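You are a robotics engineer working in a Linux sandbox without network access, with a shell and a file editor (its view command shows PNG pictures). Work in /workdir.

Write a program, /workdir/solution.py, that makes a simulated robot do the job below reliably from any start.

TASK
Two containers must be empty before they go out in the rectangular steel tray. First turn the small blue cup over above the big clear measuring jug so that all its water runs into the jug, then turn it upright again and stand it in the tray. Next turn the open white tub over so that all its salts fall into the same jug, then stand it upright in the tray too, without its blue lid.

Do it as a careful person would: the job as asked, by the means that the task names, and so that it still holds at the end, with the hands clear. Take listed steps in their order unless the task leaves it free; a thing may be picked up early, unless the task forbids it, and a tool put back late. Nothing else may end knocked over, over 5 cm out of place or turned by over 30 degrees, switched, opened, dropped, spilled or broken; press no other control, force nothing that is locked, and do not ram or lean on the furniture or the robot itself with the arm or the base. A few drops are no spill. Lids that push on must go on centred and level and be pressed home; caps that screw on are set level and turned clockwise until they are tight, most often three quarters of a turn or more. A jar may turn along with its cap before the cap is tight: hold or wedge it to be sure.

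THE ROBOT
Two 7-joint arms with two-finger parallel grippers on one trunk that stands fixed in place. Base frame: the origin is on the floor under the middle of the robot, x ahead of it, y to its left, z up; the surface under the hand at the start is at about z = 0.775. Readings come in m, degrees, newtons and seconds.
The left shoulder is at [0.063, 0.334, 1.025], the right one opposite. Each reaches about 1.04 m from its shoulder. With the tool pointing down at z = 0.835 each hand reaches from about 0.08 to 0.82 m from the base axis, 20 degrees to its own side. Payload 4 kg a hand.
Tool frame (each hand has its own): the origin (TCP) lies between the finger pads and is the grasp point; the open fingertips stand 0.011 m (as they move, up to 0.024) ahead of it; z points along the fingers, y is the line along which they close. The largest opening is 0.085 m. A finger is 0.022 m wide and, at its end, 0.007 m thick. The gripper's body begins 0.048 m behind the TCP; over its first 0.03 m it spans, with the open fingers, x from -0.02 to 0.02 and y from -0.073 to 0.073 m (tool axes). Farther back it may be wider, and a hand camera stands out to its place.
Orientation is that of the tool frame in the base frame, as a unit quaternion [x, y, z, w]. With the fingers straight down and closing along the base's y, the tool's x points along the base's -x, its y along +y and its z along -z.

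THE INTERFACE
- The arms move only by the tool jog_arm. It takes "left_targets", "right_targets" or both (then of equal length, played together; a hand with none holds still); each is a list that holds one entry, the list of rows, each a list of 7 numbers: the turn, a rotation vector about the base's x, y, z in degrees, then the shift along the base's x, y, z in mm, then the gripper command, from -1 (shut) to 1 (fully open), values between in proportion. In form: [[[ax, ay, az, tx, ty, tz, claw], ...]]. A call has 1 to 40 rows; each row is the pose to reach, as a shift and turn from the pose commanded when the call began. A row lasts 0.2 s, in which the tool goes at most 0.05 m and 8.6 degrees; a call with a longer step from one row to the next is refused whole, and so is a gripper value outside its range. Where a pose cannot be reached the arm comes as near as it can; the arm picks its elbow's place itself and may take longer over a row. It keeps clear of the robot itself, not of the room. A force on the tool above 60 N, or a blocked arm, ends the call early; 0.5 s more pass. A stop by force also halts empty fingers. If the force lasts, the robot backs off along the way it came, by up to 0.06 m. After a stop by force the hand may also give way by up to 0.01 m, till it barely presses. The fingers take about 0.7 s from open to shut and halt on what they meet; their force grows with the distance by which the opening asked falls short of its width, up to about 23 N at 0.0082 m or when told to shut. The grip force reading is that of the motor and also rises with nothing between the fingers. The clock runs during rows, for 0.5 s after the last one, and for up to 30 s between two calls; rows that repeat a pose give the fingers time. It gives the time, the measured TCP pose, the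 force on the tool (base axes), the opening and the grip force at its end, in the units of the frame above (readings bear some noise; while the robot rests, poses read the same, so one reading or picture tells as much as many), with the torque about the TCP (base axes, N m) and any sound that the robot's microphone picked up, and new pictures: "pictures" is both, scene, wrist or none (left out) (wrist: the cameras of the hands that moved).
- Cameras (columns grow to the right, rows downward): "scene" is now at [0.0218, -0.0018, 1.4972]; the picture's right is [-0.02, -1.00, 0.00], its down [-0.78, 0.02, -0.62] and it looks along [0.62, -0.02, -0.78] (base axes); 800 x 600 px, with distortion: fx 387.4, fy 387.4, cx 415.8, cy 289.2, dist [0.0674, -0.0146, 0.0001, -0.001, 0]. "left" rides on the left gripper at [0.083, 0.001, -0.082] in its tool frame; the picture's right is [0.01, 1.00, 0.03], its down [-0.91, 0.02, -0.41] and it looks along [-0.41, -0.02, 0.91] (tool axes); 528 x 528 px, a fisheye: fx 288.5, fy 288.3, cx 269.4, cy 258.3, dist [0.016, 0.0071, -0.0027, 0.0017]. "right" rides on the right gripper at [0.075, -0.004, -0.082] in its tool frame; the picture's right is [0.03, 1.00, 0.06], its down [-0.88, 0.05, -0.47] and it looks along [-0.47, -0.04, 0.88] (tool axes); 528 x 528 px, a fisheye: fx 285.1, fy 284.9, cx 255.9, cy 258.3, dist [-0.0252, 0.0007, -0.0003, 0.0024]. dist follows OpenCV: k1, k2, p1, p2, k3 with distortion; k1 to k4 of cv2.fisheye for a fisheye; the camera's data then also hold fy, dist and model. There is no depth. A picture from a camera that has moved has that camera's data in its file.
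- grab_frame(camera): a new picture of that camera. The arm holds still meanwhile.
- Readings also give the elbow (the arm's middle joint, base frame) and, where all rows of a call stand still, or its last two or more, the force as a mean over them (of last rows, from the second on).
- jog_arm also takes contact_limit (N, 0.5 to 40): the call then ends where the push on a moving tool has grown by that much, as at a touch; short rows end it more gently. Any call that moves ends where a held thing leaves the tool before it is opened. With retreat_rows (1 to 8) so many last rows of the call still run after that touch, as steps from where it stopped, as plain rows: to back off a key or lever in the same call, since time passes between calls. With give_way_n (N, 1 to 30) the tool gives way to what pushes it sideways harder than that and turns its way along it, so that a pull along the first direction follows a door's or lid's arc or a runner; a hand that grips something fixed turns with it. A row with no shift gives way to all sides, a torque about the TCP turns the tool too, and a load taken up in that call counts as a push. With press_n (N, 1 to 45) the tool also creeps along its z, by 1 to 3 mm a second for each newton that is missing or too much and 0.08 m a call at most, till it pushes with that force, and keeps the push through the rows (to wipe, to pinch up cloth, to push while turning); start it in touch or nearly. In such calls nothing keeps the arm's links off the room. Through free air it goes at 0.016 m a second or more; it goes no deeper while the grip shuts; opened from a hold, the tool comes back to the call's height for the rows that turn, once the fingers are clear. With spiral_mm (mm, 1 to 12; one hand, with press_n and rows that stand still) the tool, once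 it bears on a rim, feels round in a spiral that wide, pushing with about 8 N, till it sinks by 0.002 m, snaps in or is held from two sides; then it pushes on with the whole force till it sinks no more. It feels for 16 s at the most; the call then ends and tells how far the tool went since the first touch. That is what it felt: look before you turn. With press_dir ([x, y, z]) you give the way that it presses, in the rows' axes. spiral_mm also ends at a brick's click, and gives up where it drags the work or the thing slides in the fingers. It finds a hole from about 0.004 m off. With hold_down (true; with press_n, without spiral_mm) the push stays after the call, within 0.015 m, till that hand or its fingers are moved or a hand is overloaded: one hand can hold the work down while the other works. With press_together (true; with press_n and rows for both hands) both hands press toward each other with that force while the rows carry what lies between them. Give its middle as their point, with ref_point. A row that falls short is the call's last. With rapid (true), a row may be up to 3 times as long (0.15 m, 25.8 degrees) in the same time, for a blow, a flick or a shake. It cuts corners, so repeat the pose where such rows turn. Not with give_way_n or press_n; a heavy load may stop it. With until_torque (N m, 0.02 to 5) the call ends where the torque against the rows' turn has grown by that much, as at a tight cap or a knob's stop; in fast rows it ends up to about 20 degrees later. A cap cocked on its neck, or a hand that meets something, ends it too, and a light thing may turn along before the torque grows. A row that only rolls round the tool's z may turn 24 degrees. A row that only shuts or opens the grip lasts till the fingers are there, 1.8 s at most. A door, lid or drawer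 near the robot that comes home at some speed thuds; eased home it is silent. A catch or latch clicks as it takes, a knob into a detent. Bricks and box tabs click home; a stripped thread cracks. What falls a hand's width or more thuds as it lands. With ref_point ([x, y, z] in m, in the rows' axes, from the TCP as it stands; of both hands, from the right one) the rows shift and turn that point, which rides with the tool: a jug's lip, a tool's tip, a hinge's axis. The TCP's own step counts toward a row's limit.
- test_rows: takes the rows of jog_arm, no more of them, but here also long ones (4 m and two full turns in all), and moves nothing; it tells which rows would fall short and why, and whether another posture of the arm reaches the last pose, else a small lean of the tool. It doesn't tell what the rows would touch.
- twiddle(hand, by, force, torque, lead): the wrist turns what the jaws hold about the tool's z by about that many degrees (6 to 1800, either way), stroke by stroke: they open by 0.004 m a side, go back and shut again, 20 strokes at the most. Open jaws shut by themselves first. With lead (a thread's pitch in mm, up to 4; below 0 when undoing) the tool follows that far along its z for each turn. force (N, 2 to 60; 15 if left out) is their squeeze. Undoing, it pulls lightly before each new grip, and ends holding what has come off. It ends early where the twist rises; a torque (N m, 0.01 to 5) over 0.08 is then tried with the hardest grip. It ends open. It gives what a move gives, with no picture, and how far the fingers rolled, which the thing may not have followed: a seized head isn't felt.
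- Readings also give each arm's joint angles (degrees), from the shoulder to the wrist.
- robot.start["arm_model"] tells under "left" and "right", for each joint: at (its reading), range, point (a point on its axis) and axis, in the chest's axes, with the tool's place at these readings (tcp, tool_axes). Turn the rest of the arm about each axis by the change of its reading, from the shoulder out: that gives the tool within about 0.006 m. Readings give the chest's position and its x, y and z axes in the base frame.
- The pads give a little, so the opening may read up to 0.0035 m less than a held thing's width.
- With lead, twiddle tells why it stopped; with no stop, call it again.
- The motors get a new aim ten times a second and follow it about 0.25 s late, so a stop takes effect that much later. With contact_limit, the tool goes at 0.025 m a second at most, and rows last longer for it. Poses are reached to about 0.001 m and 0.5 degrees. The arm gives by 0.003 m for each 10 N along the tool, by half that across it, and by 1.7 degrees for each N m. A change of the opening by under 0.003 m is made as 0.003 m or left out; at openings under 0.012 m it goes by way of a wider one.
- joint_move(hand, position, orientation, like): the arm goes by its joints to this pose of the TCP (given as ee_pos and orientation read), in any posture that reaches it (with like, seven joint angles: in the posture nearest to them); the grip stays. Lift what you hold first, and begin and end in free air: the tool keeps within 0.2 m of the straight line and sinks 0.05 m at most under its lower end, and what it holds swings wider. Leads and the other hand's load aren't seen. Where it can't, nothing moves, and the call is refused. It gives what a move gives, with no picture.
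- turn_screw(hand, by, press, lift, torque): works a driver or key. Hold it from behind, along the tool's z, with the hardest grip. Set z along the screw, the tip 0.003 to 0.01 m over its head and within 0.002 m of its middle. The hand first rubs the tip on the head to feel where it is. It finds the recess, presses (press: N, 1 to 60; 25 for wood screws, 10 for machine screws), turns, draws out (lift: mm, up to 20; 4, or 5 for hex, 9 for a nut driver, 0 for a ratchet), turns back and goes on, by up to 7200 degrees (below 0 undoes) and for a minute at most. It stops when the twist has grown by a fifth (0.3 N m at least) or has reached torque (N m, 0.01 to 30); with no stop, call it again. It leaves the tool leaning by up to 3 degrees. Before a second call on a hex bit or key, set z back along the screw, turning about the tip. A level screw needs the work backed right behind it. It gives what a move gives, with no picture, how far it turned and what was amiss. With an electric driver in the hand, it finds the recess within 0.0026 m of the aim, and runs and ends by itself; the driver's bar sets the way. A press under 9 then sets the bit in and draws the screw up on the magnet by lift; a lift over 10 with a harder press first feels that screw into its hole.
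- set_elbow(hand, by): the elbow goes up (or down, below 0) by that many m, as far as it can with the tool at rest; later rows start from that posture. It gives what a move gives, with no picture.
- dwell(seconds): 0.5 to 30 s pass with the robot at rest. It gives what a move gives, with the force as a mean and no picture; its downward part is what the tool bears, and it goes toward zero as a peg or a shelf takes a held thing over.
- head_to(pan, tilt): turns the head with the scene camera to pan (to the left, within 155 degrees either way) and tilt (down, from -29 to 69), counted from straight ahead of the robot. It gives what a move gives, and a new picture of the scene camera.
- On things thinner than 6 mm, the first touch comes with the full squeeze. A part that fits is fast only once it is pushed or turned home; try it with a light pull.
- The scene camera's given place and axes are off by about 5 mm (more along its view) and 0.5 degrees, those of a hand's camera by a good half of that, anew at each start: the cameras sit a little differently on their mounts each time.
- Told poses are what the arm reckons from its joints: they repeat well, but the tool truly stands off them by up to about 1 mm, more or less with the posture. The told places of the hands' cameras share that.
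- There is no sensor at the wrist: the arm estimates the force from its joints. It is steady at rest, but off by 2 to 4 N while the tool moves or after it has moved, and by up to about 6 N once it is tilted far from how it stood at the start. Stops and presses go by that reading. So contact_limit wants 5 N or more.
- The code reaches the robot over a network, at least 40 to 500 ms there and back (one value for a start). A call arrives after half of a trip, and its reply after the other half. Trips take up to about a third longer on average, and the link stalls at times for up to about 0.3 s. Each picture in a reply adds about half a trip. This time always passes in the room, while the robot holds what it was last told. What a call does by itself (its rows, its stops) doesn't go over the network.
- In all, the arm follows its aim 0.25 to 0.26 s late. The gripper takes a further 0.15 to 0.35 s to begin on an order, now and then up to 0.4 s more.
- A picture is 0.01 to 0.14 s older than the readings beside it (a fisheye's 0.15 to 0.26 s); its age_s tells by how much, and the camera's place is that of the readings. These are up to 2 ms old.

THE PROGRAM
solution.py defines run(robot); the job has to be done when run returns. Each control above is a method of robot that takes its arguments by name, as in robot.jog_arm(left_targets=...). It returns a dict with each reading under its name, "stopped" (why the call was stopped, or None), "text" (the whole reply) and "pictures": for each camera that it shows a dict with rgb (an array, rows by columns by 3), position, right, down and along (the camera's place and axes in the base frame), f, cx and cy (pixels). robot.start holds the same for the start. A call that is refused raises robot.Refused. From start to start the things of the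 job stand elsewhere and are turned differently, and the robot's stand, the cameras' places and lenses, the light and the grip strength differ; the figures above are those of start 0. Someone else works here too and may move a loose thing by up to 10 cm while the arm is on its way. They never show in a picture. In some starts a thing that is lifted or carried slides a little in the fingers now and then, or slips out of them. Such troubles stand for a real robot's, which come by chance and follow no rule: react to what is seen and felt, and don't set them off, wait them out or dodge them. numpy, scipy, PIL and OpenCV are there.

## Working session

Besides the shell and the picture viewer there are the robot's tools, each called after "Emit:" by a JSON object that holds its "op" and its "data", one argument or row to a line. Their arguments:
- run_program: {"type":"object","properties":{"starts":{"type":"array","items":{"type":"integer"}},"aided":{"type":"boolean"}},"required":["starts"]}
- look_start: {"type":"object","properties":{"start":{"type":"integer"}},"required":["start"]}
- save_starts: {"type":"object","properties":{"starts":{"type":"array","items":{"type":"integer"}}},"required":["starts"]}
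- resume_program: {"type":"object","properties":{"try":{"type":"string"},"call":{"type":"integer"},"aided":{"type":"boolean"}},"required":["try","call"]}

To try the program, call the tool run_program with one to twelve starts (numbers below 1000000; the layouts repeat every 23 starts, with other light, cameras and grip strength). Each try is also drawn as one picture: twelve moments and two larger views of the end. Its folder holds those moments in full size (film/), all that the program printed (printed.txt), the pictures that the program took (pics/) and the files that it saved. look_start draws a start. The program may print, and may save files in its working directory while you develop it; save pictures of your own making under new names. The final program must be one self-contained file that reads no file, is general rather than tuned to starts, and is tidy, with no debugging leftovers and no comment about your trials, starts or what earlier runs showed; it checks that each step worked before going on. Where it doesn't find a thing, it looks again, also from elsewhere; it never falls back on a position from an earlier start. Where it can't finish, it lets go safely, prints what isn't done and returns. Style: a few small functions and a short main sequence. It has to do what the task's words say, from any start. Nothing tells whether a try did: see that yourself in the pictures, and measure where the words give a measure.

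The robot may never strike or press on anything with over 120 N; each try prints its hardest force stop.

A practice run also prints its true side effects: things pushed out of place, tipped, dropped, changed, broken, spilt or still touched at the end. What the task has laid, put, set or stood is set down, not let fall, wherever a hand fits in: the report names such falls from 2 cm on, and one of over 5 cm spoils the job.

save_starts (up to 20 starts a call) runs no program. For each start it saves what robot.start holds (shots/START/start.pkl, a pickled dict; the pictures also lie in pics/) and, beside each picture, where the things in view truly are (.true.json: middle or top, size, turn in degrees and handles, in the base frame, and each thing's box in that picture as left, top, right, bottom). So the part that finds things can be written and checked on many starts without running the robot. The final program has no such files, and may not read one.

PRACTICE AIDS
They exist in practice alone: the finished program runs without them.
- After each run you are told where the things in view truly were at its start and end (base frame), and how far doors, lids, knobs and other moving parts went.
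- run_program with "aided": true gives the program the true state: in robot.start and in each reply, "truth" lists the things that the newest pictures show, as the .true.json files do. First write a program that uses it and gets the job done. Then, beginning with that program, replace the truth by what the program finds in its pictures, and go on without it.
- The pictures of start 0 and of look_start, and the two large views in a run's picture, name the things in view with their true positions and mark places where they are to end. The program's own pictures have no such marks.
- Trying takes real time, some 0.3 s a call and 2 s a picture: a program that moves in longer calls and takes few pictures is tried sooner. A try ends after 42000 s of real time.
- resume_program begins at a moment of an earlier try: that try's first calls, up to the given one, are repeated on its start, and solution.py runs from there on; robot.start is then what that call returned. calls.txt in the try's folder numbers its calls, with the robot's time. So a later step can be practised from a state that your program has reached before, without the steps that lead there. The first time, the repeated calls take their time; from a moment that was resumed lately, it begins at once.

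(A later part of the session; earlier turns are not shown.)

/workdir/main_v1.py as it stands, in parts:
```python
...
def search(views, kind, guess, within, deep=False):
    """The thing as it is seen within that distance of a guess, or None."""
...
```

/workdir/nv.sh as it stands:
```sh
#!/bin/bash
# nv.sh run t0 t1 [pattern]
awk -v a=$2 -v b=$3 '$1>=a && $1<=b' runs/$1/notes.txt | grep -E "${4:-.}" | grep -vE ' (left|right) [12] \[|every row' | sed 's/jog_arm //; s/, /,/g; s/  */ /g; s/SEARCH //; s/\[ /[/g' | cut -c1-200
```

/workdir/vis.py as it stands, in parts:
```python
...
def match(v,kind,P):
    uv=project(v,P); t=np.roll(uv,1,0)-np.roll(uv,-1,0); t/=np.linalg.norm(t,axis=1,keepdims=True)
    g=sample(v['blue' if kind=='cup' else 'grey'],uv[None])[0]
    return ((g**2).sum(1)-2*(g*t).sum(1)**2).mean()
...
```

Emit:
{"op": "run_program", "data": {
  "starts": [90,91,92,93,94,95,96,97,98,99,100,101],
  "aided": true
}}

```text
start 90: the program ran to its end; ended at 333 s after 221 calls; force stops 0; side effects: dressing tray was pushed out of place; salts tub is still touched; dressing tray is still touched; picture: runs/018_start90/film.png
truly, at the start (base frame, m): blue dosing cup middle [0.433, -0.304, 0.694], turned -102.0 degrees; measuring jug middle [0.558, 0.003, 0.742], turned 85.0 degrees; dressing tray top [0.577, 0.322, 0.678], turned -114.0 degrees; salts tub middle [0.548, -0.16, 0.701], turned 65.0 degrees
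truly, at the end (base frame, m): blue dosing cup middle [0.372, -0.352, 1.273], turned -112.0 degrees; measuring jug middle [0.558, 0.003, 0.742], turned 85.0 degrees; dressing tray top [0.39, -0.35, 1.251], turned -151.0 degrees; salts tub middle [0.421, -0.333, 1.274], turned 16.0 degrees; dressing tray middle [0.392, -0.349, 1.266], turned -151.0 degrees
truly, parts that move: Sunday lid turns from 0 (shut) to 125 (open) degrees: -0 at the start, -0 to -0 on the way, -0 at the end; Saturday lid turns from 0 (shut) to 125 (open) degrees: -0 at the start, -0 to -0 on the way, -0 at the end; Friday lid turns from 0 (shut) to 125 (open) degrees: -0 at the start, -0 to -0 on the way, -0 at the end; Thursday lid turns from 0 (shut) to 125 (open) degrees: -0 at the start, -0 to -0 on the way, -0 at the end; Wednesday lid turns from 0 (shut) to 125 (open) degrees: -0 at the start, -0 to -0 on the way, -0 at the end; Tuesday lid turns from 0 (shut) to 125 (open) degrees: -0 at the start, -0 to -0 on the way, -0 at the end; Monday lid turns from 0 (shut) to 125 (open) degrees: -0 at the start, -0 to -0 on the way, -0 at the end; thermometer key slides from 0 (shut) to 2 (open) mm: -0 at the start, -0 to -0 on the way, -0 at the end
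Attempt 1 ended: the cup is no longer seen
Attempt 2 ended: the cup is not seen standing on the table
Attempt 3 ended: the cup is not seen standing on the table
Attempt 4 ended: the cup is not seen standing on the table
Attempt 5 ended: the cup is not seen standing on the table

start 91: the program ran to its end; ended at 245 s after 151 calls; force stops 0; side effects: none; picture: runs/018_start91/film.png
truly, at the start (base frame, m): blue dosing cup middle [0.511, -0.025, 0.73], turned -86.0 degrees; measuring jug middle [0.807, 0.129, 0.779], turned 41.0 degrees; dressing tray top [0.475, 0.281, 0.713], turned -5.0 degrees; salts tub middle [0.474, -0.312, 0.736], turned 176.0 degrees; dressing tray middle [0.475, 0.281, 0.729], turned -5.0 degrees
truly, at the end (base frame, m): blue dosing cup middle [0.523, 0.274, 0.733], turned -72.0 degrees; measuring jug middle [0.807, 0.129, 0.779], turned 41.0 degrees; dressing tray top [0.475, 0.281, 0.713], turned -5.0 degrees; salts tub middle [0.447, 0.275, 0.739], turned -158.0 degrees; dressing tray middle [0.475, 0.281, 0.729], turned -5.0 degrees
truly, parts that move: Sunday lid turns from 0 (shut) to 125 (open) degrees: -0 at the start, -0 to -0 on the way, -0 at the end; Saturday lid turns from 0 (shut) to 125 (open) degrees: -0 at the start, -0 to -0 on the way, -0 at the end; Friday lid turns from 0 (shut) to 125 (open) degrees: -0 at the start, -0 to -0 on the way, -0 at the end; Thursday lid turns from 0 (shut) to 125 (open) degrees: -0 at the start, -0 to -0 on the way, -0 at the end; Wednesday lid turns from 0 (shut) to 125 (open) degrees: -0 at the start, -0 to -0 on the way, -0 at the end; Tuesday lid turns from 0 (shut) to 125 (open) degrees: -0 at the start, -0 to -0 on the way, -0 at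 the end; Monday lid turns from 0 (shut) to 125 (open) degrees: -0 at the start, -0 to -0 on the way, -0 at the end; tweezer arm turns from 0 (shut) to 2 (open) degrees: -0 at the start, -0 to -0 on the way, -0 at the end
Attempt 1 ended: stopped in row 5 (left hand): the held thing left the tool; the commanded pose is now the measured one

start 92: the program ran to its end; ended at 193 s after 114 calls; force stops 0; side effects: none; picture: runs/018_start92/film.png
truly, at the start (base frame, m): blue dosing cup middle [0.421, -0.154, 0.797], turned -179.0 degrees; measuring jug middle [0.66, -0.118, 0.852], turned 85.0 degrees; dressing tray top [0.338, 0.365, 0.779], turned 18.0 degrees; salts tub middle [0.36, -0.386, 0.805], turned 174.0 degrees
truly, at the end (base frame, m): blue dosing cup middle [0.39, 0.381, 0.801], turned -143.0 degrees; measuring jug middle [0.66, -0.118, 0.852], turned 85.0 degrees; dressing tray top [0.338, 0.365, 0.779], turned 18.0 degrees; salts tub middle [0.306, 0.354, 0.808], turned -155.0 degrees; dressing tray middle [0.338, 0.365, 0.796], turned 18.0 degrees; teaspoon middle [0.521, 0.369, 0.783], turned -95.0 degrees
truly, parts that move: Monday lid turns from 0 (shut) to 125 (open) degrees: -0 at the start, -0 to -0 on the way, -0 at the end; Tuesday lid turns from 0 (shut) to 125 (open) degrees: -0 at the start, -0 to -0 on the way, -0 at the end; Wednesday lid turns from 0 (shut) to 125 (open) degrees: -0 at the start, -0 to -0 on the way, -0 at the end; Thursday lid turns from 0 (shut) to 125 (open) degrees: -0 at the start, -0 to -0 on the way, -0 at the end; Friday lid turns from 0 (shut) to 125 (open) degrees: -0 at the start, -0 to -0 on the way, -0 at the end; Saturday lid turns from 0 (shut) to 125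 (open) degrees: -0 at the start, -0 to -0 on the way, -0 at the end; Sunday lid turns from 0 (shut) to 125 (open) degrees: -0 at the start, -0 to -0 on the way, -0 at the end; thermometer key slides from 0 (shut) to 2 (open) mm: -0 at the start, -0 to -0 on the way, -0 at the end

start 93: the program ran to its end; ended at 179 s after 106 calls; force stops 0; side effects: none; picture: runs/018_start93/film.png
truly, at the start (base frame, m): blue dosing cup middle [0.47, -0.283, 0.804], turned -19.0 degrees; measuring jug middle [0.563, 0.016, 0.859], turned -102.0 degrees; dressing tray top [0.279, 0.217, 0.785], turned -90.0 degrees; salts tub middle [0.244, -0.331, 0.812], turned -21.0 degrees; dressing tray middle [0.279, 0.217, 0.803], turned -90.0 degrees; Sunday lid middle [0.496, 0.201, 0.807], turned to -0.0 degrees (shut 0.0, open 125.0); Saturday lid middle [0.521, 0.19, 0.807], turned to -0.0 degrees (shut 0.0, open 125.0); Friday lid middle [0.546, 0.179, 0.807], turned to -0.0 degrees (shut 0.0, open 125.0); Thursday lid middle [0.572, 0.168, 0.807], turned to -0.0 degrees (shut 0.0, open 125.0); steel gallipot middle [0.476, 0.301, 0.801], turned -148.0 degrees
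truly, at the end (base frame, m): blue dosing cup middle [0.28, 0.162, 0.807], turned -55.0 degrees; measuring jug middle [0.563, 0.016, 0.859], turned -102.0 degrees; dressing tray top [0.279, 0.217, 0.785], turned -90.0 degrees; salts tub middle [0.281, 0.25, 0.815], turned -20.0 degrees; steel gallipot middle [0.476, 0.301, 0.801], turned -148.0 degrees; dressing tray middle [0.279, 0.217, 0.803], turned -90.0 degrees; teaspoon middle [0.472, 0.429, 0.789], turned -39.0 degrees; Sunday lid middle [0.496, 0.201, 0.807], turned to -0.0 degrees (shut 0.0, open 125.0); Saturday lid middle [0.521, 0.19, 0.807], turned to -0.0 degrees (shut 0.0, open 125.0); vitamin capsule middle [0.606, 0.34, 0.793], turned -131.0 degrees; Friday lid middle [0.546, 0.179, 0.807], turned to -0.0 degrees (shut 0.0, open 125.0); capsule dish middle [0.619, 0.333, 0.792], turned 167.0 degrees; vitamin capsule middle [0.624, 0.319, 0.793], turned 153.0 degrees; vitamin capsule middle [0.633, 0.344, 0.793], turned 172.0 degrees; Thursday lid middle [0.572, 0.168, 0.807], turned to -0.0 degrees (shut 0.0, open 125.0); pill box middle [0.571, 0.167, 0.793], turned 156.0 degrees
truly, parts that move: Sunday lid turns from 0 (shut) to 125 (open) degrees: -0 at the start, -0 to -0 on the way, -0 at the end; Saturday lid turns from 0 (shut) to 125 (open) degrees: -0 at the start, -0 to -0 on the way, -0 at the end; Friday lid turns from 0 (shut) to 125 (open) degrees: -0 at the start, -0 to -0 on the way, -0 at the end; Thursday lid turns from 0 (shut) to 125 (open) degrees: -0 at the start, -0 to -0 on the way, -0 at the end; Monday lid turns from 0 (shut) to 125 (open) degrees: -0 at the start, -0 to -0 on the way, -0 at the end; Tuesday lid turns from 0 (shut) to 125 (open) degrees: -0 at the start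, -0 to -0 on the way, -0 at the end; Wednesday lid turns from 0 (shut) to 125 (open) degrees: -0 at the start, -0 to -0 on the way, -0 at the end; tweezer arm turns from 0 (shut) to 2 (open) degrees: -0 at the start, -0 to -0 on the way, -0 at the end

start 94: the program ran to its end; ended at 372 s after 252 calls; force stops 0; side effects: spare cup tipped; spare cup was dropped, not set down; something was spilt; picture: runs/018_start94/film.png
truly, at the start (base frame, m): blue dosing cup middle [0.641, -0.059, 0.794], turned -167.0 degrees; measuring jug middle [0.75, 0.086, 0.848], turned 114.0 degrees; dressing tray top [0.604, 0.427, 0.775], turned -142.0 degrees; salts tub middle [0.58, -0.395, 0.801], turned -164.0 degrees
truly, at the end (base frame, m): blue dosing cup middle [0.68, 0.57, 0.021], turned 129.0 degrees; measuring jug middle [0.75, 0.086, 0.848], turned 114.0 degrees; dressing tray top [0.604, 0.427, 0.775], turned -142.0 degrees; salts tub middle [0.58, -0.395, 0.801], turned -164.0 degrees
truly, parts that move: Sunday lid turns from 0 (shut) to 125 (open) degrees: -0 at the start, -0 to -0 on the way, -0 at the end; Saturday lid turns from 0 (shut) to 125 (open) degrees: -0 at the start, -0 to -0 on the way, -0 at the end; Friday lid turns from 0 (shut) to 125 (open) degrees: -0 at the start, -0 to -0 on the way, -0 at the end; Thursday lid turns from 0 (shut) to 125 (open) degrees: -0 at the start, -0 to -0 on the way, -0 at the end; Wednesday lid turns from 0 (shut) to 125 (open) degrees: -0 at the start, -0 to -0 on the way, -0 at the end; Tuesday lid turns from 0 (shut) to 125 (open) degrees: -0 at the start, -0 to -0 on the way, -0 at the end; Monday lid turns from 0 (shut) to 125 (open) degrees: -0 at the start, -0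 to -0 on the way, -0 at the end
Attempt 1 ended: the cup does not sit well in the fingers
Attempt 2 ended: the cup does not sit well in the fingers
Attempt 3 ended: the cup does not sit well in the fingers
Attempt 4 ended: stopped in row 17 (left hand): the held thing left the tool; the commanded pose is now the measured one
Attempt 5 ended: the cup is not seen standing on the table
Not done: the cup is not in the tray
Not done: the tub is not emptied

start 95: the program ran to its end; ended at 202 s after 106 calls; force stops 0; side effects: none; picture: runs/018_start95/film.png
truly, at the start (base frame, m): blue dosing cup middle [0.56, -0.185, 0.805], turned -175.0 degrees; measuring jug middle [0.351, -0.04, 0.859], turned -59.0 degrees; dressing tray top [0.364, 0.352, 0.786], turned 150.0 degrees; salts tub middle [0.297, -0.363, 0.812], turned 55.0 degrees; dressing tray middle [0.364, 0.352, 0.803], turned 150.0 degrees; Sunday lid middle [0.534, 0.143, 0.808], turned to -0.0 degrees (shut 0.0, open 125.0); Saturday lid middle [0.56, 0.135, 0.808], turned to -0.0 degrees (shut 0.0, open 125.0)
truly, at the end (base frame, m): blue dosing cup middle [0.409, 0.327, 0.808], turned -163.0 degrees; measuring jug middle [0.351, -0.04, 0.859], turned -59.0 degrees; dressing tray top [0.364, 0.352, 0.786], turned 150.0 degrees; salts tub middle [0.333, 0.37, 0.815], turned 86.0 degrees; dressing tray middle [0.364, 0.352, 0.803], turned 150.0 degrees; teaspoon middle [0.54, 0.438, 0.79], turned -117.0 degrees
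truly, parts that move: Sunday lid turns from 0 (shut) to 125 (open) degrees: -0 at the start, -0 to -0 on the way, -0 at the end; Saturday lid turns from 0 (shut) to 125 (open) degrees: -0 at the start, -0 to -0 on the way, -0 at the end; Tuesday lid turns from 0 (shut) to 125 (open) degrees: -0 at the start, -0 to -0 on the way, -0 at the end; Wednesday lid turns from 0 (shut) to 125 (open) degrees: -0 at the start, -0 to -0 on the way, -0 at the end; Monday lid turns from 0 (shut) to 125 (open) degrees: -0 at the start, -0 to -0 on the way, -0 at the end; Thursday lid turns from 0 (shut) to 125 (open) degrees: -0 at the start, -0 to -0 on the way, -0 at the end; Friday lid turns from 0 (shut) to 125 (open) degrees: -0 at the start, -0 to -0 on the way, -0 at the end; tweezer arm turns from 0 (shut) to 2 (open) degrees: -0 at the start, -0 to -0 on the way, -0 at the end

start 96: the program ran to its end; ended at 173 s after 114 calls; force stops 0; side effects: none; picture: runs/018_start96/film.png
truly, at the start (base frame, m): blue dosing cup middle [0.302, -0.302, 0.785], turned -87.0 degrees; measuring jug middle [0.391, 0.099, 0.839], turned 168.0 degrees; dressing tray top [0.394, 0.32, 0.767], turned 106.0 degrees; salts tub middle [0.438, -0.108, 0.793], turned -134.0 degrees
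truly, at the end (base frame, m): blue dosing cup middle [0.41, 0.268, 0.788], turned -65.0 degrees; measuring jug middle [0.391, 0.099, 0.839], turned 168.0 degrees; dressing tray top [0.394, 0.32, 0.767], turned 106.0 degrees; salts tub middle [0.386, 0.348, 0.796], turned -78.0 degrees; dressing tray middle [0.394, 0.32, 0.784], turned 106.0 degrees; teaspoon middle [0.533, 0.509, 0.77], turned -41.0 degrees; steel gallipot middle [0.523, 0.326, 0.782], turned -166.0 degrees
truly, parts that move: Sunday lid turns from 0 (shut) to 125 (open) degrees: -0 at the start, -0 to -0 on the way, -0 at the end; Saturday lid turns from 0 (shut) to 125 (open) degrees: -0 at the start, -0 to -0 on the way, -0 at the end; Friday lid turns from 0 (shut) to 125 (open) degrees: -0 at the start, -0 to -0 on the way, -0 at the end; Thursday lid turns from 0 (shut) to 125 (open) degrees: -0 at the start, -0 to -0 on the way, -0 at the end; Wednesday lid turns from 0 (shut) to 125 (open) degrees: -0 at the start, -0 to -0 on the way, -0 at the end; Tuesday lid turns from 0 (shut) to 125 (open) degrees: -0 at the start, -0 to -0 on the way, -0 at the end; Monday lid turns from 0 (shut) to 125 (open) degrees: -0 at the start, -0 to -0 on the way, -0 at the end; tweezer arm turns from 0 (shut) to 2 (open) degrees: -0 at the start, -0 to -0 on the way, -0 at the end

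start 97: the program ran to its end; ended at 244 s after 166 calls; force stops 0; side effects: spare cup tipped; spare cup was dropped, not set down; picture: runs/018_start97/film.png
truly, at the start (base frame, m): blue dosing cup middle [0.277, -0.02, 0.808], turned 8.0 degrees; measuring jug middle [0.536, 0.046, 0.863], turned 155.0 degrees; dressing tray top [0.309, 0.434, 0.789], turned -62.0 degrees; salts tub middle [0.279, -0.193, 0.816], turned 60.0 degrees; dressing tray middle [0.309, 0.434, 0.807], turned -62.0 degrees; Sunday lid middle [0.473, 0.218, 0.812], turned to -0.0 degrees (shut 0.0, open 125.0); Saturday lid middle [0.5, 0.223, 0.812], turned to -0.0 degrees (shut 0.0, open 125.0); steel gallipot middle [0.52, 0.329, 0.805], turned 170.0 degrees; Friday lid middle [0.527, 0.229, 0.812], turned to -0.0 degrees (shut 0.0, open 125.0); Thursday lid middle [0.555, 0.235, 0.812], turned to -0.0 degrees (shut 0.0, open 125.0)
truly, at the end (base frame, m): blue dosing cup middle [0.411, 0.072, 0.807], turned -40.0 degrees; measuring jug middle [0.536, 0.046, 0.863], turned 155.0 degrees; dressing tray top [0.309, 0.434, 0.789], turned -62.0 degrees; salts tub middle [0.279, -0.193, 0.816], turned 60.0 degrees
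truly, parts that move: Sunday lid turns from 0 (shut) to 125 (open) degrees: -0 at the start, -0 to -0 on the way, -0 at the end; Saturday lid turns from 0 (shut) to 125 (open) degrees: -0 at the start, -0 to -0 on the way, -0 at the end; Friday lid turns from 0 (shut) to 125 (open) degrees: -0 at the start, -0 to -0 on the way, -0 at the end; Thursday lid turns from 0 (shut) to 125 (open) degrees: -0 at the start, -0 to -0 on the way, -0 at the end; Wednesday lid turns from 0 (shut) to 125 (open) degrees: -0 at the start, -0 to -0 on the way, -0 at the end; Tuesday lid turns from 0 (shut) to 125 (open) degrees: -0 at the start, -0 to -0 on the way, -0 at the end; Monday lid turns from 0 (shut) to 125 (open) degrees: -0 at the start, -0 to -0 on the way, -0 at the end; tweezer arm turns from 0 (shut) to 2 (open) degrees: -0 at the start, -0 to -0 on the way, -0 at the end
Attempt 1 ended: stopped in row 20 (left hand): the held thing left the tool; the commanded pose is now the measured one
Attempt 2 ended: the cup is not seen standing on the table
Attempt 3 ended: the cup is not seen standing on the table
Attempt 4 ended: the cup is not seen standing on the table
Attempt 5 ended: the cup is not seen standing on the table
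Not done: the cup is not in the tray
Not done: the tub is not emptied

start 98: the program ran to its end; ended at 188 s after 106 calls; force stops 0; side effects: none; picture: runs/018_start98/film.png
truly, at the start (base frame, m): blue dosing cup middle [0.751, -0.144, 0.728], turned 29.0 degrees; measuring jug middle [0.843, 0.033, 0.777], turned 180.0 degrees; dressing tray top [0.677, 0.365, 0.711], turned 89.0 degrees; salts tub middle [0.587, -0.352, 0.734], turned -41.0 degrees
truly, at the end (base frame, m): blue dosing cup middle [0.674, 0.325, 0.731], turned 46.0 degrees; measuring jug middle [0.843, 0.033, 0.777], turned 180.0 degrees; dressing tray top [0.675, 0.364, 0.711], turned 87.0 degrees; salts tub middle [0.684, 0.394, 0.737], turned -22.0 degrees; dressing tray middle [0.675, 0.364, 0.727], turned 87.0 degrees
truly, parts that move: Sunday lid turns from 0 (shut) to 125 (open) degrees: -0 at the start, -0 to -0 on the way, -0 at the end; Saturday lid turns from 0 (shut) to 125 (open) degrees: -0 at the start, -0 to -0 on the way, -0 at the end; Friday lid turns from 0 (shut) to 125 (open) degrees: -0 at the start, -0 to -0 on the way, -0 at the end; Thursday lid turns from 0 (shut) to 125 (open) degrees: -0 at the start, -0 to -0 on the way, -0 at the end; Wednesday lid turns from 0 (shut) to 125 (open) degrees: -0 at the start, -0 to -0 on the way, -0 at the end; Tuesday lid turns from 0 (shut) to 125 (open) degrees: -0 at the start, -0 to -0 on the way, -0 at the end; Monday lid turns from 0 (shut) to 125 (open) degrees: -0 at the start, -0 to -0 on the way, -0 at the end; tweezer arm turns from 0 (shut) to 2 (open) degrees: -0 at the start, -0 to -0 on the way, -0 at the end

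start 99: the program ran to its end; ended at 395 s after 211 calls; force stops 0; side effects: none; picture: runs/018_start99/film.png
truly, at the start (base frame, m): blue dosing cup middle [0.262, -0.313, 0.813], turned -24.0 degrees; measuring jug middle [0.473, 0.023, 0.868], turned -36.0 degrees; dressing tray top [0.285, 0.456, 0.794], turned 6.0 degrees; salts tub middle [0.267, -0.064, 0.82], turned -147.0 degrees; steel gallipot middle [0.491, 0.293, 0.81], turned -144.0 degrees; Sunday lid middle [0.476, 0.165, 0.816], turned to -0.0 degrees (shut 0.0, open 125.0); Saturday lid middle [0.502, 0.173, 0.816], turned to -0.0 degrees (shut 0.0, open 125.0)
truly, at the end (base frame, m): blue dosing cup middle [0.338, 0.462, 0.816], turned 29.0 degrees; measuring jug middle [0.473, 0.023, 0.868], turned -36.0 degrees; dressing tray top [0.285, 0.456, 0.794], turned 6.0 degrees; salts tub middle [0.25, 0.453, 0.824], turned -99.0 degrees; dressing tray middle [0.285, 0.456, 0.812], turned 6.0 degrees
truly, parts that move: Sunday lid turns from 0 (shut) to 125 (open) degrees: -0 at the start, -0 to -0 on the way, -0 at the end; Saturday lid turns from 0 (shut) to 125 (open) degrees: -0 at the start, -0 to -0 on the way, -0 at the end; Thursday lid turns from 0 (shut) to 125 (open) degrees: -0 at the start, -0 to -0 on the way, -0 at the end; Wednesday lid turns from 0 (shut) to 125 (open) degrees: -0 at the start, -0 to -0 on the way, -0 at the end; Friday lid turns from 0 (shut) to 125 (open) degrees: -0 at the start, -0 to -0 on the way, -0 at the end; Tuesday lid turns from 0 (shut) to 125 (open) degrees: -0 at the start, -0 to -0 on the way, -0 at the end; Monday lid turns from 0 (shut) to 125 (open) degrees: -0 at the start, -0 to -0 on the way, -0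 at the end; tweezer arm turns from 0 (shut) to 2 (open) degrees: -0 at the start, -0 to -0 on the way, -0 at the end
Attempt 1 ended: the tub is not empty yet

start 100: the program ran to its end; ended at 267 s after 151 calls; force stops 0; side effects: none; picture: runs/018_start100/film.png
truly, at the start (base frame, m): blue dosing cup middle [0.462, -0.172, 0.725], turned -127.0 degrees; measuring jug middle [0.655, -0.18, 0.775], turned -97.0 degrees; dressing tray top [0.43, 0.254, 0.708], turned 31.0 degrees; salts tub middle [0.468, -0.256, 0.732], turned 91.0 degrees
truly, at the end (base frame, m): blue dosing cup middle [0.39, 0.232, 0.728], turned -134.0 degrees; measuring jug middle [0.655, -0.18, 0.775], turned -97.0 degrees; dressing tray top [0.427, 0.256, 0.708], turned 29.0 degrees; salts tub middle [0.456, 0.273, 0.735], turned 84.0 degrees; dressing tray middle [0.427, 0.256, 0.724], turned 29.0 degrees; teaspoon middle [0.598, 0.287, 0.711], turned -77.0 degrees
truly, parts that move: Sunday lid turns from 0 (shut) to 125 (open) degrees: -0 at the start, -0 to -0 on the way, -0 at the end; Saturday lid turns from 0 (shut) to 125 (open) degrees: -0 at the start, -0 to -0 on the way, -0 at the end; Friday lid turns from 0 (shut) to 125 (open) degrees: -0 at the start, -0 to -0 on the way, -0 at the end; Thursday lid turns from 0 (shut) to 125 (open) degrees: -0 at the start, -0 to -0 on the way, -0 at the end; Wednesday lid turns from 0 (shut) to 125 (open) degrees: -0 at the start, -0 to -0 on the way, -0 at the end; Tuesday lid turns from 0 (shut) to 125 (open) degrees: -0 at the start, -0 to -0 on the way, -0 at the end; Monday lid turns from 0 (shut) to 125 (open) degrees: -0 at the start, -0 to -0 on the way, -0 at the end; tweezer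 arm turns from 0 (shut) to 2 (open) degrees: -0 at the start, -0 to -0 on the way, -0 at the end
Attempt 1 ended: stopped in row 6 (left hand): the held thing left the tool; the commanded pose is now the measured one

start 101: the program ran to its end; ended at 184 s after 106 calls; force stops 0; side effects: none; picture: runs/018_start101/film.png
truly, at the start (base frame, m): blue dosing cup middle [0.343, -0.137, 0.73], turned -107.0 degrees; measuring jug middle [0.615, 0.008, 0.779], turned 57.0 degrees; dressing tray top [0.289, 0.299, 0.712], turned 12.0 degrees; salts tub middle [0.233, -0.13, 0.736], turned 33.0 degrees
truly, at the end (base frame, m): blue dosing cup middle [0.338, 0.306, 0.733], turned -87.0 degrees; measuring jug middle [0.615, 0.008, 0.779], turned 57.0 degrees; dressing tray top [0.291, 0.3, 0.712], turned 11.0 degrees; salts tub middle [0.261, 0.292, 0.739], turned 29.0 degrees; dressing tray middle [0.291, 0.3, 0.728], turned 11.0 degrees; steel gallipot middle [0.494, 0.256, 0.726], turned 172.0 degrees; teaspoon middle [0.521, 0.448, 0.716], turned -115.0 degrees
truly, parts that move: Saturday lid turns from 0 (shut) to 125 (open) degrees: -0 at the start, -0 to -0 on the way, -0 at the end; Friday lid turns from 0 (shut) to 125 (open) degrees: -0 at the start, -0 to -0 on the way, -0 at the end; Sunday lid turns from 0 (shut) to 125 (open) degrees: -0 at the start, -0 to -0 on the way, -0 at the end; Thursday lid turns from 0 (shut) to 125 (open) degrees: -0 at the start, -0 to -0 on the way, -0 at the end; Wednesday lid turns from 0 (shut) to 125 (open) degrees: -0 at the start, -0 to -0 on the way, -0 at the end; Tuesday lid turns from 0 (shut) to 125 (open) degrees: -0 at the start, -0 to -0 on the way, -0 at the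 end; Monday lid turns from 0 (shut) to 125 (open) degrees: -0 at the start, -0 to -0 on the way, -0 at the end; hand gel pump bottle pump slides from 0 (shut) to 13 (open) mm: -0 at the start, -0 to -0 on the way, -0 at the end
```

```bash
cd /workdir; ./nv.sh 018_start90 95 190 | grep -v OPTIONS | cut -c1-175
```

```text
 96.8 #54 left 12 [0.53,0.4199,0.8602] [-62,59,-50,89,-2,57,105] E [0.22,0.65,1.25] 0.0368 16.0 [-1.3,1.2,-1.3] @808
 98.8 #55 set_elbow left 0 [0.53,0.4198,0.8606] [-47,49,-19,89,-30,63,128] E [0.27,0.57,1.3] 0.0368 16.0 [-0.7,2.0,-1.9] @869
 99.9 HOLD cup 16 0.68/0.00 empty grasp [10.3 -0.5 8. ] err [-0.2 0.6 -1.4] tilt 0 @907
 99.9 tray [16] 0.14/0.09 [0.577 0.322 0.711 0.87 66.025] moved [-0.3 -1.5 0. ] err [-0.1 0.3 32.9] tilt 0 @907
 102.2 #59 left 5 [0.5564,0.2908,0.7689] [-36,58,-24,98,-37,41,131] E [0.34,0.55,1.25] 0.0368 15.7 [-1.7,1.6,-1.9] @967
 107.0 #60 left 20 [0.5571,0.2913,0.7068] [-36,66,-24,96,-37,36,135] E [0.36,0.57,1.2] 0.0368 16.1 [-0.6,3.3,-1.1] stopped in row 20 (left hand): the force on the tool changed
 110.0 #62 left 5 [0.5573,0.2919,0.7569] [-37,59,-25,97,-36,40,131] E [0.35,0.55,1.24] 0.0448 0.0 [-2.1,1.6,-1.9] @1170
 111.9 #63 left 6 [0.5293,0.418,0.8606] [-47,49,-20,90,-29,63,128] E [0.27,0.57,1.3] 0.0848 0.0 [-1.7,0.9,-1.3] @1223
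 111.9 cup [17] 0.54/0.16 [0.559 0.282 0.717 0.87 0. ] moved [0.1 0.6 0. ] err [-0.2 0.7 -0. ] tilt 0 @1228
 114.5 #65 left 7 [0.5291,0.4173,1.1009] [-48,32,-22,71,-31,91,108] E [0.2,0.5,1.38] 0.0848 0.1 [-1.4,1.6,-1.5] @1300
 118.9 #66 joint_move left 0 [0.4202,0.3301,1.28] [33,-12,44,81,-18,85,49] E [-0.01,0.38,1.44] 0.0848 0.1 [-0.5,1.3,-1.9] @1431
 121.6 #67 right 10 [0.5602,-0.0996,1.0998] [38,13,32,92,-37,53,58] E [0.14,-0.27,1.43] 0.0851 0.0 [-1.4,0.3,1.1] @1511
 124.3 #69 right 9 [0.5471,-0.1622,0.9206] [-5,38,1,95,-52,65,127] E [0.32,-0.36,1.36] 0.0851 0.0 [0.6,0.3,-1.1] @1586
 125.2 #70 set_elbow right 0 [0.5471,-0.1622,0.9209] [-5,38,1,95,-52,65,127] E [0.32,-0.36,1.36] 0.0851 0.0 [0.5,0.2,-1.0] @1614
 126.3 tub [18] 0.40/0.19 [0.547 -0.161 0.726 0.87 0. ] moved [-0.4 -0.6 0. ] err [-0.8 -0.5 -0.9] tilt 0 @1650
 128.2 #74 right 5 [0.5478,-0.1614,0.7646] [-7,55,-1,97,-59,52,144] E [0.4,-0.38,1.26] 0.0851 0.0 [-0.1,0.6,-0.3] @1698
 128.2 tub [19] 0.50/0.06 [0.549 -0.16 0.726 0.87 0. ] moved [1.3 0.1 0. ] err [0.5 -0.4 -0.9] tilt 0 @1704
 129.5 tub [20] 0.54/0.06 [0.549 -0.161 0.726 0.87 0. ] moved [0. -0.4 0. ] err [0.5 -0.8 -0.9] tilt 0 @1744
 134.9 #79 right 17 [0.5486,-0.1628,0.7097] [-7,62,-2,95,-62,49,150] E [0.43,-0.39,1.22] 0.0851 0.0 [-0.4,0.6,-0.2] @1866
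 137.3 HOLD tub 21 0.64/0.00 FULL grasp [1.8 -0.7 17. ] err [0.3 -1. -0.2] tilt 0 @1908
 140.6 #84 right 9 [0.5305,-0.1277,0.8824] [-2,36,-1,109,-66,48,132] E [0.31,-0.35,1.36] 0.0637 27.2 [-0.9,1.7,-1.3] @1918
 141.5 #85 set_elbow right 0 [0.5304,-0.1275,0.882] [-2,36,-1,109,-66,48,132] E [0.31,-0.35,1.36] 0.0637 26.9 [-0.9,1.7,-1.2] @1920
 142.7 HOLD tub 22 0.56/0.00 FULL grasp [2. -0.8 17.3] err [0.7 -0.6 0.3] tilt 1 @1924
 142.7 jug [22] 0.20/0.05 [0.557 -0.009 0.807 0.87 0. ] moved [0.9 -0.8 0. ] err [0.6 1.6 -1.6] tilt 0 @1924
 144.9 #89 right 5 [0.5273,-0.0439,0.8673] [10,37,-2,107,-67,37,118] E [0.31,-0.29,1.36] 0.0637 26.9 [-1.4,-0.7,-0.5] @1929
 151.3 #90 right 25 [0.5591,-0.0211,0.9507] [0,70,-3,102,-104,102,6] E [0.45,-0.34,1.17] 0.0637 26.9 [-2.9,2.3,-1.1] @1968
 153.4 #91 dwell right 0 [0.5591,-0.021,0.9508] [0,70,-3,102,-104,102,6] E [0.45,-0.34,1.17] 0.0637 26.4 [-2.9,2.5,-1.2] @1972
 157.8 #92 right 18 [0.5273,-0.0436,0.8675] [-17,47,-47,106,-8,18,69] E [0.35,-0.43,1.31] 0.0637 26.2 [-1.3,0.7,-1.2] @1984
 159.2 #93 right 4 [0.531,-0.1288,0.8818] [-37,52,-56,108,-4,23,80] E [0.32,-0.53,1.28] 0.0637 27.6 [0.0,1.3,-0.7] @1987
 159.2 HOLD tub 23 0.54/0.00 empty grasp [2.3 -0.7 17.4] err [0.3 -0.8 -0.8] tilt 1 @1989
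 163.2 #96 right 13 [0.5603,0.2132,0.8613] [17,56,-35,79,-9,16,56] E [0.4,-0.23,1.26] 0.0637 26.7 [-1.6,0.7,0.0] @1997
 165.7 #97 set_elbow right 0 [0.5605,0.2135,0.8605] [28,52,-14,80,-52,22,89] E [0.36,-0.18,1.28] 0.0637 26.7 [-0.8,0.9,-0.3] @2003
 166.8 HOLD tub 24 0.57/0.00 empty grasp [1.8 -0.8 16.7] err [0.5 -0.1 -0.6] tilt 0 @2008
 166.8 tray [24] 0.14/0.10 [0.577 0.324 0.711 0.87 65.475] moved [-0.2 1.9 0. ] err [-0.3 2.2 32.9] tilt 0 @2008
 169.4 #101 right 6 [0.588,0.3497,0.7727] [42,72,-2,48,-48,29,72] E [0.36,-0.06,1.15] 0.0637 26.8 [-0.6,0.6,0.1] @2014
 174.2 #102 right 20 [0.5889,0.351,0.713] [42,78,-6,46,-49,25,76] E [0.37,-0.06,1.11] 0.0637 27.1 [-0.5,0.3,0.4] stopped in row 20 (right hand): the force on the tool changed 
 177.2 #104 right 5 [0.5882,0.3506,0.7623] [42,73,-4,48,-47,28,72] E [0.36,-0.06,1.15] 0.0685 0.0 [-2.0,0.9,-2.2] @2050
 179.0 #105 right 6 [0.5596,0.2151,0.8613] [27,52,-15,80,-51,22,89] E [0.36,-0.18,1.28] 0.0739 0.0 [0.1,1.2,-2.7] @2080
 179.0 cup [25] 0.14/0.04 NONE [0.518 0.302 0.717 0.87 0. ] moved [-40.9 18. 0. ] err [-15.4 158.6 -150. ] tilt 0 @2082
 180.5 #107 right 3 [0.5609,0.2157,0.9274] [30,46,-9,77,-47,30,78] E [0.32,-0.18,1.32] 0.0739 0.0 [-0.3,0.6,-1.5] @2084
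 182.2 #109 right 4 [0.6234,0.1734,0.9845] [26,46,-5,65,-42,44,73] E [0.33,-0.2,1.32] 0.0742 0.0 [-1.0,-0.3,-0.4] @2123
 184.1 #111 right 5 [0.4848,0.2019,0.9842] [33,34,-10,89,-48,27,76] E [0.26,-0.21,1.37] 0.0742 0.1 [-1.8,1.1,-1.8] @2173
 185.7 #113 right 4 [0.5615,0.2157,0.9267] [31,46,-8,77,-48,30,79] E [0.32,-0.18,1.32] 0.0742 0.1 [-0.8,0.0,-1.3] @2213
 185.7 cup [27,28,29] 0.10/0.08 NONE [0.556 0.304 0.717 0.87 0. ] moved [-2.6 19.8 0. ] err [21. 159.5 -215. ] tilt 1 @2218
```

```bash
cd /workdir && echo 94; ./nv.sh 018_start94 40 400 'HOLD|stopped|SEARCH cup \[[0-9]+\]' | cut -c1-175; echo 97;  ./nv.sh 018_start97 55 100 | grep -v OPTIONS | cut -c1-175
```

```text
94
 58.1 cup [10] 0.83/0.00 [0.64 -0.059 0.816 0.995 0. ] moved [1.6 -1. 0. ] err [-0.5 0.5 -0. ] tilt 0 @70
 60.2 cup [11] 0.88/0.12 [0.64 -0.059 0.816 0.995 0. ] moved [-0.1 -0.3 0. ] err [-0.6 0.2 -0. ] tilt 0 @74
 61.6 cup [12] 0.87/0.10 [0.64 -0.059 0.816 0.995 0. ] moved [-0.2 0. 0. ] err [-0.8 0.2 -0. ] tilt 0 @77
 70.4 HOLD cup 13 0.69/0.00 FULL grasp [10.3 0.3 7.6] err [-0.7 0.2 -1.5] tilt 0 @89
 76.3 HOLD cup 14 0.72/0.00 FULL grasp [11.2 0.4 11.1] err [-0.1 0.4 -2.2] tilt 1 @115
 92.7 HOLD cup 15 0.87/0.00 empty grasp [15. 0.5 26.7] err [-0.4 1.2 -3.6] tilt 5 @968
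 96.9 #55 right 20 [0.6348,-0.0724,0.8473] [-20,56,-46,96,-8,13,71] E [0.38,-0.46,1.26] 0.0377 0.1 [1.3,1.4,0.3] stopped in row 1 (right hand): the held thing left the tool; t
 101.2 #56 right 20 [0.6353,-0.0723,0.7956] [-20,63,-46,97,-5,8,73] E [0.41,-0.47,1.22] 0.0377 0.1 [0.4,1.1,1.2] stopped in row 18 (right hand): the force on the tool changed 
 110.0 cup [16] 0.26/0.07 NONE [0.604 -0.146 0.816 0.995 0. ] moved [-36.4 -86.9 0. ] err [5.8 2.3 -10. ] tilt 84 @1863
 122.0 cup [21] 0.27/0.07 [0.601 -0.148 0.816 0.995 0. ] moved [2. -3.4 0. ] err [3.3 -0.2 -10. ] tilt 84 @2385
 124.0 cup [22] 0.20/0.07 [0.602 -0.149 0.816 0.995 0. ] moved [0.7 -1.2 0. ] err [4. -1.4 -10. ] tilt 84 @2469
 125.4 cup [23] 0.20/0.06 [0.603 -0.15 0.816 0.995 0. ] moved [0.5 -0.3 0. ] err [4.5 -1.7 -10. ] tilt 84 @2534
 134.2 HOLD cup 24 0.21/0.00 NONE @2864
 183.9 cup [35] 0.25/0.05 [0.604 -0.146 0.816 0.995 0. ] moved [3.7 -2. 0. ] err [3. 1.5 -10. ] tilt 84 @4554
 185.9 cup [36] 0.20/0.07 [0.604 -0.147 0.816 0.995 0. ] moved [0.1 -0.2 0. ] err [3.1 1.3 -10. ] tilt 84 @4594
 187.3 cup [37] 0.20/0.05 [0.604 -0.147 0.816 0.995 0. ] moved [-0.1 0. 0. ] err [3. 1.4 -10. ] tilt 84 @4623
 196.1 HOLD cup 38 0.22/0.08 NONE @4793
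 244.2 cup [49] 0.27/0.09 [0.61 -0.151 0.816 0.995 0. ] moved [4.5 -0.5 0. ] err [2.5 2. -11. ] tilt 84 @5605
 246.2 cup [50] 0.23/0.05 [0.61 -0.15 0.816 0.995 0. ] moved [0.4 0.5 0. ] err [3. 2.5 -11. ] tilt 84 @5640
 247.7 cup [51] 0.19/0.03 [0.61 -0.151 0.816 0.995 0. ] moved [-0. -0.2 0. ] err [2.9 2.3 -11. ] tilt 84 @5664
 256.6 HOLD cup 52 0.19/0.00 NONE @5807
 305.3 cup [63] 0.28/0.10 [0.61 -0.151 0.816 0.995 0. ] moved [6.6 -0.5 0. ] err [2.6 3. -10. ] tilt 84 @6491
 307.3 cup [64] 0.20/0.05 [0.609 -0.151 0.816 0.995 0. ] moved [-0.4 0.4 0. ] err [2.2 3.4 -10. ] tilt 84 @6521
 308.7 cup [65] 0.20/0.03 [0.609 -0.15 0.816 0.995 0. ] moved [0.2 0.1 0. ] err [2.4 3.5 -10. ] tilt 84 @6543
 317.0 HOLD cup 66 0.18/0.00 empty grasp [10.6 3.8 5.6] err [2. 2.5 -14.1] tilt 85 @6660
 326.2 HOLD cup 67 0.32/0.09 empty grasp [10.4 -0.4 -32.9] err [-2.7 0.4 -50.6] tilt 85 @6796
 331.1 #223 left 23 [0.5885,-0.0284,1.0234] [23,30,8,87,-57,51,90] E [0.26,0.25,1.39] 0.0379 0.1 [3.0,-2.5,-5.3] stopped in row 17 (left hand): the held thing left the tool; t
97
 55.6 #28 set_elbow left 0 [0.284,-0.0119,1.0285] [36,17,15,106,-49,76,125] E [0.17,0.26,1.42] 0.0851 0.1 [0.1,1.6,0.6] @73
 56.6 cup [10] 0.76/0.00 [0.278 -0.021 0.828 1.01 0. ] moved [-0.1 -0.1 0. ] err [0.7 -0.6 -2.7] tilt 0 @76
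 58.6 #32 left 5 [0.2831,-0.0126,0.873] [33,35,11,117,-60,61,150] E [0.27,0.2,1.37] 0.0851 0.1 [1.2,0.0,0.9] @78
 58.6 cup [11] 0.61/0.00 [0.278 -0.02 0.828 1.01 0. ] moved [-0.1 0.1 0. ] err [0.6 -0.5 -2.7] tilt 0 @79
 59.9 cup [12] 0.62/0.06 [0.278 -0.021 0.828 1.01 0. ] moved [-0.1 -0.1 0. ] err [0.5 -0.6 -2.7] tilt 0 @81
 64.9 #37 left 16 [0.2836,-0.0126,0.8185] [32,42,9,118,-66,57,158] E [0.31,0.18,1.33] 0.0851 0.0 [-0.2,1.0,1.2] @85
 67.5 HOLD cup 13 0.63/0.00 FULL grasp [9.9 0.4 9.6] err [1. 0.2 -2.3] tilt 0 @93
 72.0 #42 left 16 [0.5108,0.1652,1.0127] [16,19,30,109,-62,65,118] E [0.2,0.29,1.42] 0.0422 15.9 [-0.1,-0.2,0.5] @123
 72.9 #43 set_elbow left 0 [0.5103,0.1641,1.0119] [16,19,29,109,-63,65,118] E [0.2,0.29,1.42] 0.0422 15.9 [-1.0,-0.8,0.4] @127
 74.0 HOLD cup 14 0.53/0.00 FULL grasp [10.8 -0. 9.6] err [0.6 -0.3 -3.3] tilt 1 @131
 74.0 jug [14] 0.11/0.03 [0.551 0.04 0.937 1.01 0. ] moved [0.7 -0.7 0. ] err [0.7 0.7 -3.7] tilt 0 @131
 76.2 #47 left 5 [0.5229,0.0728,0.9977] [30,22,28,104,-61,56,99] E [0.2,0.25,1.41] 0.0422 15.6 [-0.1,0.0,1.8] @134
 82.3 #48 left 25 [0.547,0.055,1.0806] [5,50,9,116,-113,109,-2] E [0.38,0.3,1.29] 0.0416 10.0 [-1.9,-0.4,-1.0] @372
 84.4 #49 dwell left 0 [0.5472,0.0537,1.0805] [5,50,9,116,-113,108,-2] E [0.38,0.3,1.29] 0.0416 9.7 [-1.6,-0.9,-0.8] @405
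 88.9 #50 left 18 [0.5228,0.0722,0.9978] [-23,29,-47,103,-20,34,66] E [0.24,0.42,1.4] 0.0416 10.4 [-0.7,-0.4,0.6] @413
 90.2 #51 left 4 [0.5107,0.1639,1.0136] [-46,30,-58,107,-24,39,85] E [0.2,0.49,1.39] 0.0416 9.9 [-0.9,-2.7,1.5] @417
 90.2 HOLD cup 15 0.75/0.00 empty grasp [14.7 0.3 14.4] err [1.6 0. -3. ] tilt 2 @420
 94.5 #54 left 15 [0.2907,0.5221,0.975] [-103,40,-56,102,-5,77,121] E [-0.01,0.59,1.35] 0.04 5.4 [0.0,-0.4,2.1] @427
 96.7 #55 set_elbow left 0 [0.2905,0.5223,0.9753] [-79,28,-17,102,-22,83,143] E [0.09,0.53,1.4] 0.04 5.7 [-0.1,-1.1,0.8] @432
 97.7 HOLD cup 16 0.77/0.00 empty grasp [21.7 0.2 20.1] err [0.4 -1.3 -6.9] tilt 6 @437
 97.7 tray [16] 0.08/0.05 [0.311 0.433 0.825 1.01 -62.121] moved [1.3 -2.3 0. ] err [1.9 -0.6 36.2] tilt 0 @437
```

```bash
cd /workdir && cat gs.py; cat > gt.py <<'E'
import sys,glob,re
for f in sorted(glob.glob('runs/%s/notes.txt'%sys.argv[1])):
    out=[];held=None
    for l in open(f):
        t=float(l.split()[0]) if re.match(r'\s*\d+\.\d ',l) else 0
        m=re.search(r'HOLD (\w+) \d+ \S+ (\w+)(?: grasp \[(.*?)\].*?(?:tilt (\d+))?)? @',l)
        if m:
            if m[1]==sys.argv[2]:
                if not held: t0=t
                held=1; g=[float(x) for x in m[3].split()] if m[3] else None
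                out.append('<%s>'%('%.0f,%.0f,%s°'%(g[0],g[2],m[4]) if g else 'NONE'))
            continue
        m=re.search(r'#\d+ (\w+) \w+ (\d+) .* E \[.*?\] (\S+) (\S+) ',l)
        if m and held:
            s='%.1f/%.0f'%(1000*float(m[3]),float(m[4]))
            last=[o for o in out if o[0]!='<']
            if not last or abs(float(last[-1].split(':')[1].split('/')[0])-1000*float(m[3]))>.15: out.append('%d%s:%s'%(t-t0,{'25':'P','18':'B'}.get(m[2],'D'*(m[1]=='dwell')),s))
            if float(m[4])<.5: held=0; out.append('<|>')
    print(f[5:-10],' '.join(out)[:330])
E
python gt.py '01[48]_*' cup; grep -n "claw\|squeeze" exp[234].py main_old.py main_v1.py | head -20
```

```text
import sys,glob,re
for f in sorted(glob.glob('runs/%s/notes.txt'%sys.argv[1])):
    out=[];last=None
    for l in open(f):
        m=re.search(r'([\d.]+) HOLD (\w+) (\d+) ([\d.]+)/\S+ (\w+)(?: grasp \[(.*?)\])?(?:.*tilt (\d+))?',l)
        if not m: continue
        g=[float(x) for x in m[6].split()] if m[6] else [99,0,99]
        key=(m[2],g,m[7],m[5])
        if last is None or last[0]!=key[0] or max(abs(a-b) for a,b in zip(g,last[1]))>2.5 or abs(int(last[2] or 0)-int(key[2] or 0))>2 or (key[3]!=last[3]):
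            out.append('%s%d#%s %s(%.0f,%.0f)t%s q%s'%('\n   '+m[2]+' ' if last is None or last[0]!=key[0] else '',float(m[1]),m[3],m[5][0],g[0],g[2],m[7],m[4][1:])); last=key
    print(f[14:-10],' | '.join(out))
014_start71 <10,11,0°> 3:42.2/20 <10,10,0°> <10,10,0°> <10,11,0°> 10:41.5/17 16P:40.5/11 <12,21,4°> 29:40.1/9 <13,25,4°> <13,24,4°> <13,25,4°> 38:39.1/6 55:53.7/0 <|> <10,10,0°> 4B:41.5/19 <11,12,4°> <11,12,4°> <12,11,4°> 18:42.2/20 19:56.8/0 <|>
014_start73 <10,12,0°> 5:42.8/13 <10,12,0°> <10,12,0°> <10,12,0°> <10,12,0°> <10,12,0°> <10,12,0°> <10,12,0°> 43:42.4/12 45:56.8/0 <|>
014_start78 <10,2,0°> 5:40.4/20 <10,2,0°> <10,2,0°> <11,1,1°> 29:39.2/17 <10,3,4°> <10,4,4°> <9,4,4°> <10,4,4°> 52:53.2/0 <|>
014_start81 <10,4,0°> 3:42.5/17 <10,4,1°> <10,5,1°> <10,4,1°> 16P:41.5/15 <12,6,4°> 28:41.3/14 <14,8,2°> <14,8,2°> <14,8,2°> 43:55.2/0 <|>
014_start82 <10,10,0°> 4:41.6/22 <10,9,0°> <10,9,0°> <10,9,0°> <10,9,1°> <10,9,0°> <11,9,0°> <11,10,0°> 56:56.1/0 <|>
014_start83 <10,9,0°> 3:37.6/19 <10,8,0°> <10,8,0°> <10,8,0°> <10,8,0°> <10,8,0°> <10,8,0°> <10,8,0°> 43:51.3/0 <|>
014_start84 <11,6,0°> 6:42.5/14 <11,6,0°> <11,6,0°> <11,6,0°> 30:41.9/12 <13,8,3°> <12,8,3°> <12,8,3°> <12,8,3°> 54:56.3/0 <|>
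014_start85 <10,13,0°> 6B:37.5/18 <12,14,3°> <13,14,3°> <12,14,4°> <13,14,4°> <13,14,3°> <12,14,3°> <12,14,3°> <13,14,3°> <13,14,3°> <12,15,3°> <12,14,3°> 69:51.5/0 <|>
014_start86 <9,10,0°> 5:40.0/18 <10,10,0°> <10,10,0°> <9,10,0°> 18:39.2/15 <10,10,3°> <9,10,3°> <12,10,3°> <12,11,3°> 38:38.4/13 <15,13,5°> 43:35.6/6 <24,22,10°> <24,22,10°> <24,22,10°> <24,22,10°> 65:50.0/0 <|>
014_start87 <10,11,0°> 4:42.8/9 <12,12,2°> <12,11,1°> <12,11,2°> 19P:42.5/8 <14,12,5°> <14,12,5°> <14,13,4°> <14,13,5°> 53:56.3/0 <|>
014_start88 <10,10,0°> 4:42.0/15 <10,10,0°> <10,10,0°> <10,10,0°> 25:40.8/13 <14,14,1°> 30:39.6/9 <18,17,4°> <19,17,4°> <18,17,4°> 43:39.1/17 44:52.8/0 <|>
014_start89 <10,7,0°> 4:37.1/23 <10,6,1°> <10,6,0°> <10,6,0°> <10,6,0°> <10,6,0°> <10,7,0°> <10,7,0°> 52:50.7/0 <|>
018_start100 <9,8,0°> 4:38.4/16 <12,10,2°> <12,10,2°> 30:38.1/15 33:37.7/15 <14,13,1°> 44:46.9/0 <|>
018_start101 <10,9,0°> 5:38.8/18 <11,8,0°> <11,7,0°> <11,9,30°> 35:37.6/14 41:46.7/0 <|>
018_start90 <10,8,0°> 5:37.1/16 <11,8,1°> 17D:36.8/16 22B:37.1/16 23:36.8/16 <10,8,0°> <10,8,0°> 38:44.8/0 <|>
018_start91 <10,8,0°> 4:39.7/11 <10,8,0°> 22B:38.7/10 <12,10,3°> <12,10,3°> 34:38.4/9 41:47.7/0 <|>
018_start92 <10,11,0°> 4:42.8/12 <10,11,1°> <10,10,0°> <10,10,0°> 39:42.5/14 41:50.3/0 <|>
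018_start93 <10,8,0°> 5:43.2/14 <10,7,0°> <11,6,1°> <10,8,0°> 40:51.2/0 <|>
018_start94 <10,8,0°> 3:41.5/18 <11,11,1°> 14P:40.8/14 20B:39.6/6 <15,27,5°> 25:48.0/0 <|> <NONE> 2:51.1/0 <|> <NONE> 2:50.4/0 <|> <NONE> 2:49.9/0 <|> <11,6,85°> 6:40.1/11 <10,-33,85°> 14:37.9/0 <|>
018_start95 <10,6,0°> 5:43.2/16 <10,6,0°> <10,6,0°> <10,6,0°> 44:50.8/0 <|>
018_start96 <10,10,0°> 5:42.8/18 <10,10,0°> <10,10,0°> 26:42.4/16 <11,12,3°> 37:42.0/16 38:50.1/0 <|>
018_start97 <10,10,0°> 4:42.2/16 <11,10,1°> 14P:41.6/10 <15,14,2°> 27:40.0/5 <22,20,6°> 35:38.7/0 <|>
018_start98 <10,13,0°> 4:38.5/11 <12,13,3°> 24:37.4/8 <15,16,6°> 28:36.3/6 <19,19,8°> 40:46.6/0 <|>
018_start99 <10,8,0°> 6:44.4/11 <10,7,0°> <10,7,0°> <11,7,0°> 42:44.1/10 44:51.9/0 <|>
exp2.py:14:    b.move(h,[pose(g-0.05*R[:,2]+[0,0,.17],R),pose(g-0.05*R[:,2]+[0,0,.02],R)],claw=1)
exp2.py:16:    b.move(h,[pose(g,R)],claw=(2*r-0.007)/0.0425-1)
exp2.py:24:    b.move(h,[pose(g,R)],claw=1)
main_old.py:24:# fingers, how far under the rim that is, the squeeze, and its place along the tray.
main_old.py:26:    "cup": dict(radius=0.0228, ahead=0.014, depth=0.018, squeeze=0.0075, slot=0.052),
main_old.py:27:    "tub": dict(radius=0.037, ahead=0.003, depth=0.016, squeeze=0.014, slot=-0.035),
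main_old.py:279:        claw = float(np.clip(2 * self.asked[hand] / OPEN - 1, -1, 1))
main_old.py:280:        return {hand + "_targets": [[np.r_[spin, 1000 * shift, claw].tolist()
main_v1.py:30:# it is squeezed, its place along the tray, and the part of its radius where contents show.
main_v1.py:31:Hold = namedtuple("Hold", "ahead above squeeze slot contents")
main_v1.py:321:        claw = np.clip(2 * self.asked / OPEN - 1, -1, 1)
main_v1.py:323:        rows = [np.r_[spin, 1000 * shift, claw].tolist() for spin, shift in changes]
main_v1.py:551:    cell.grip(2 * SHAPE[kind].radius * cell.scale - HOLD[kind].squeeze)
```

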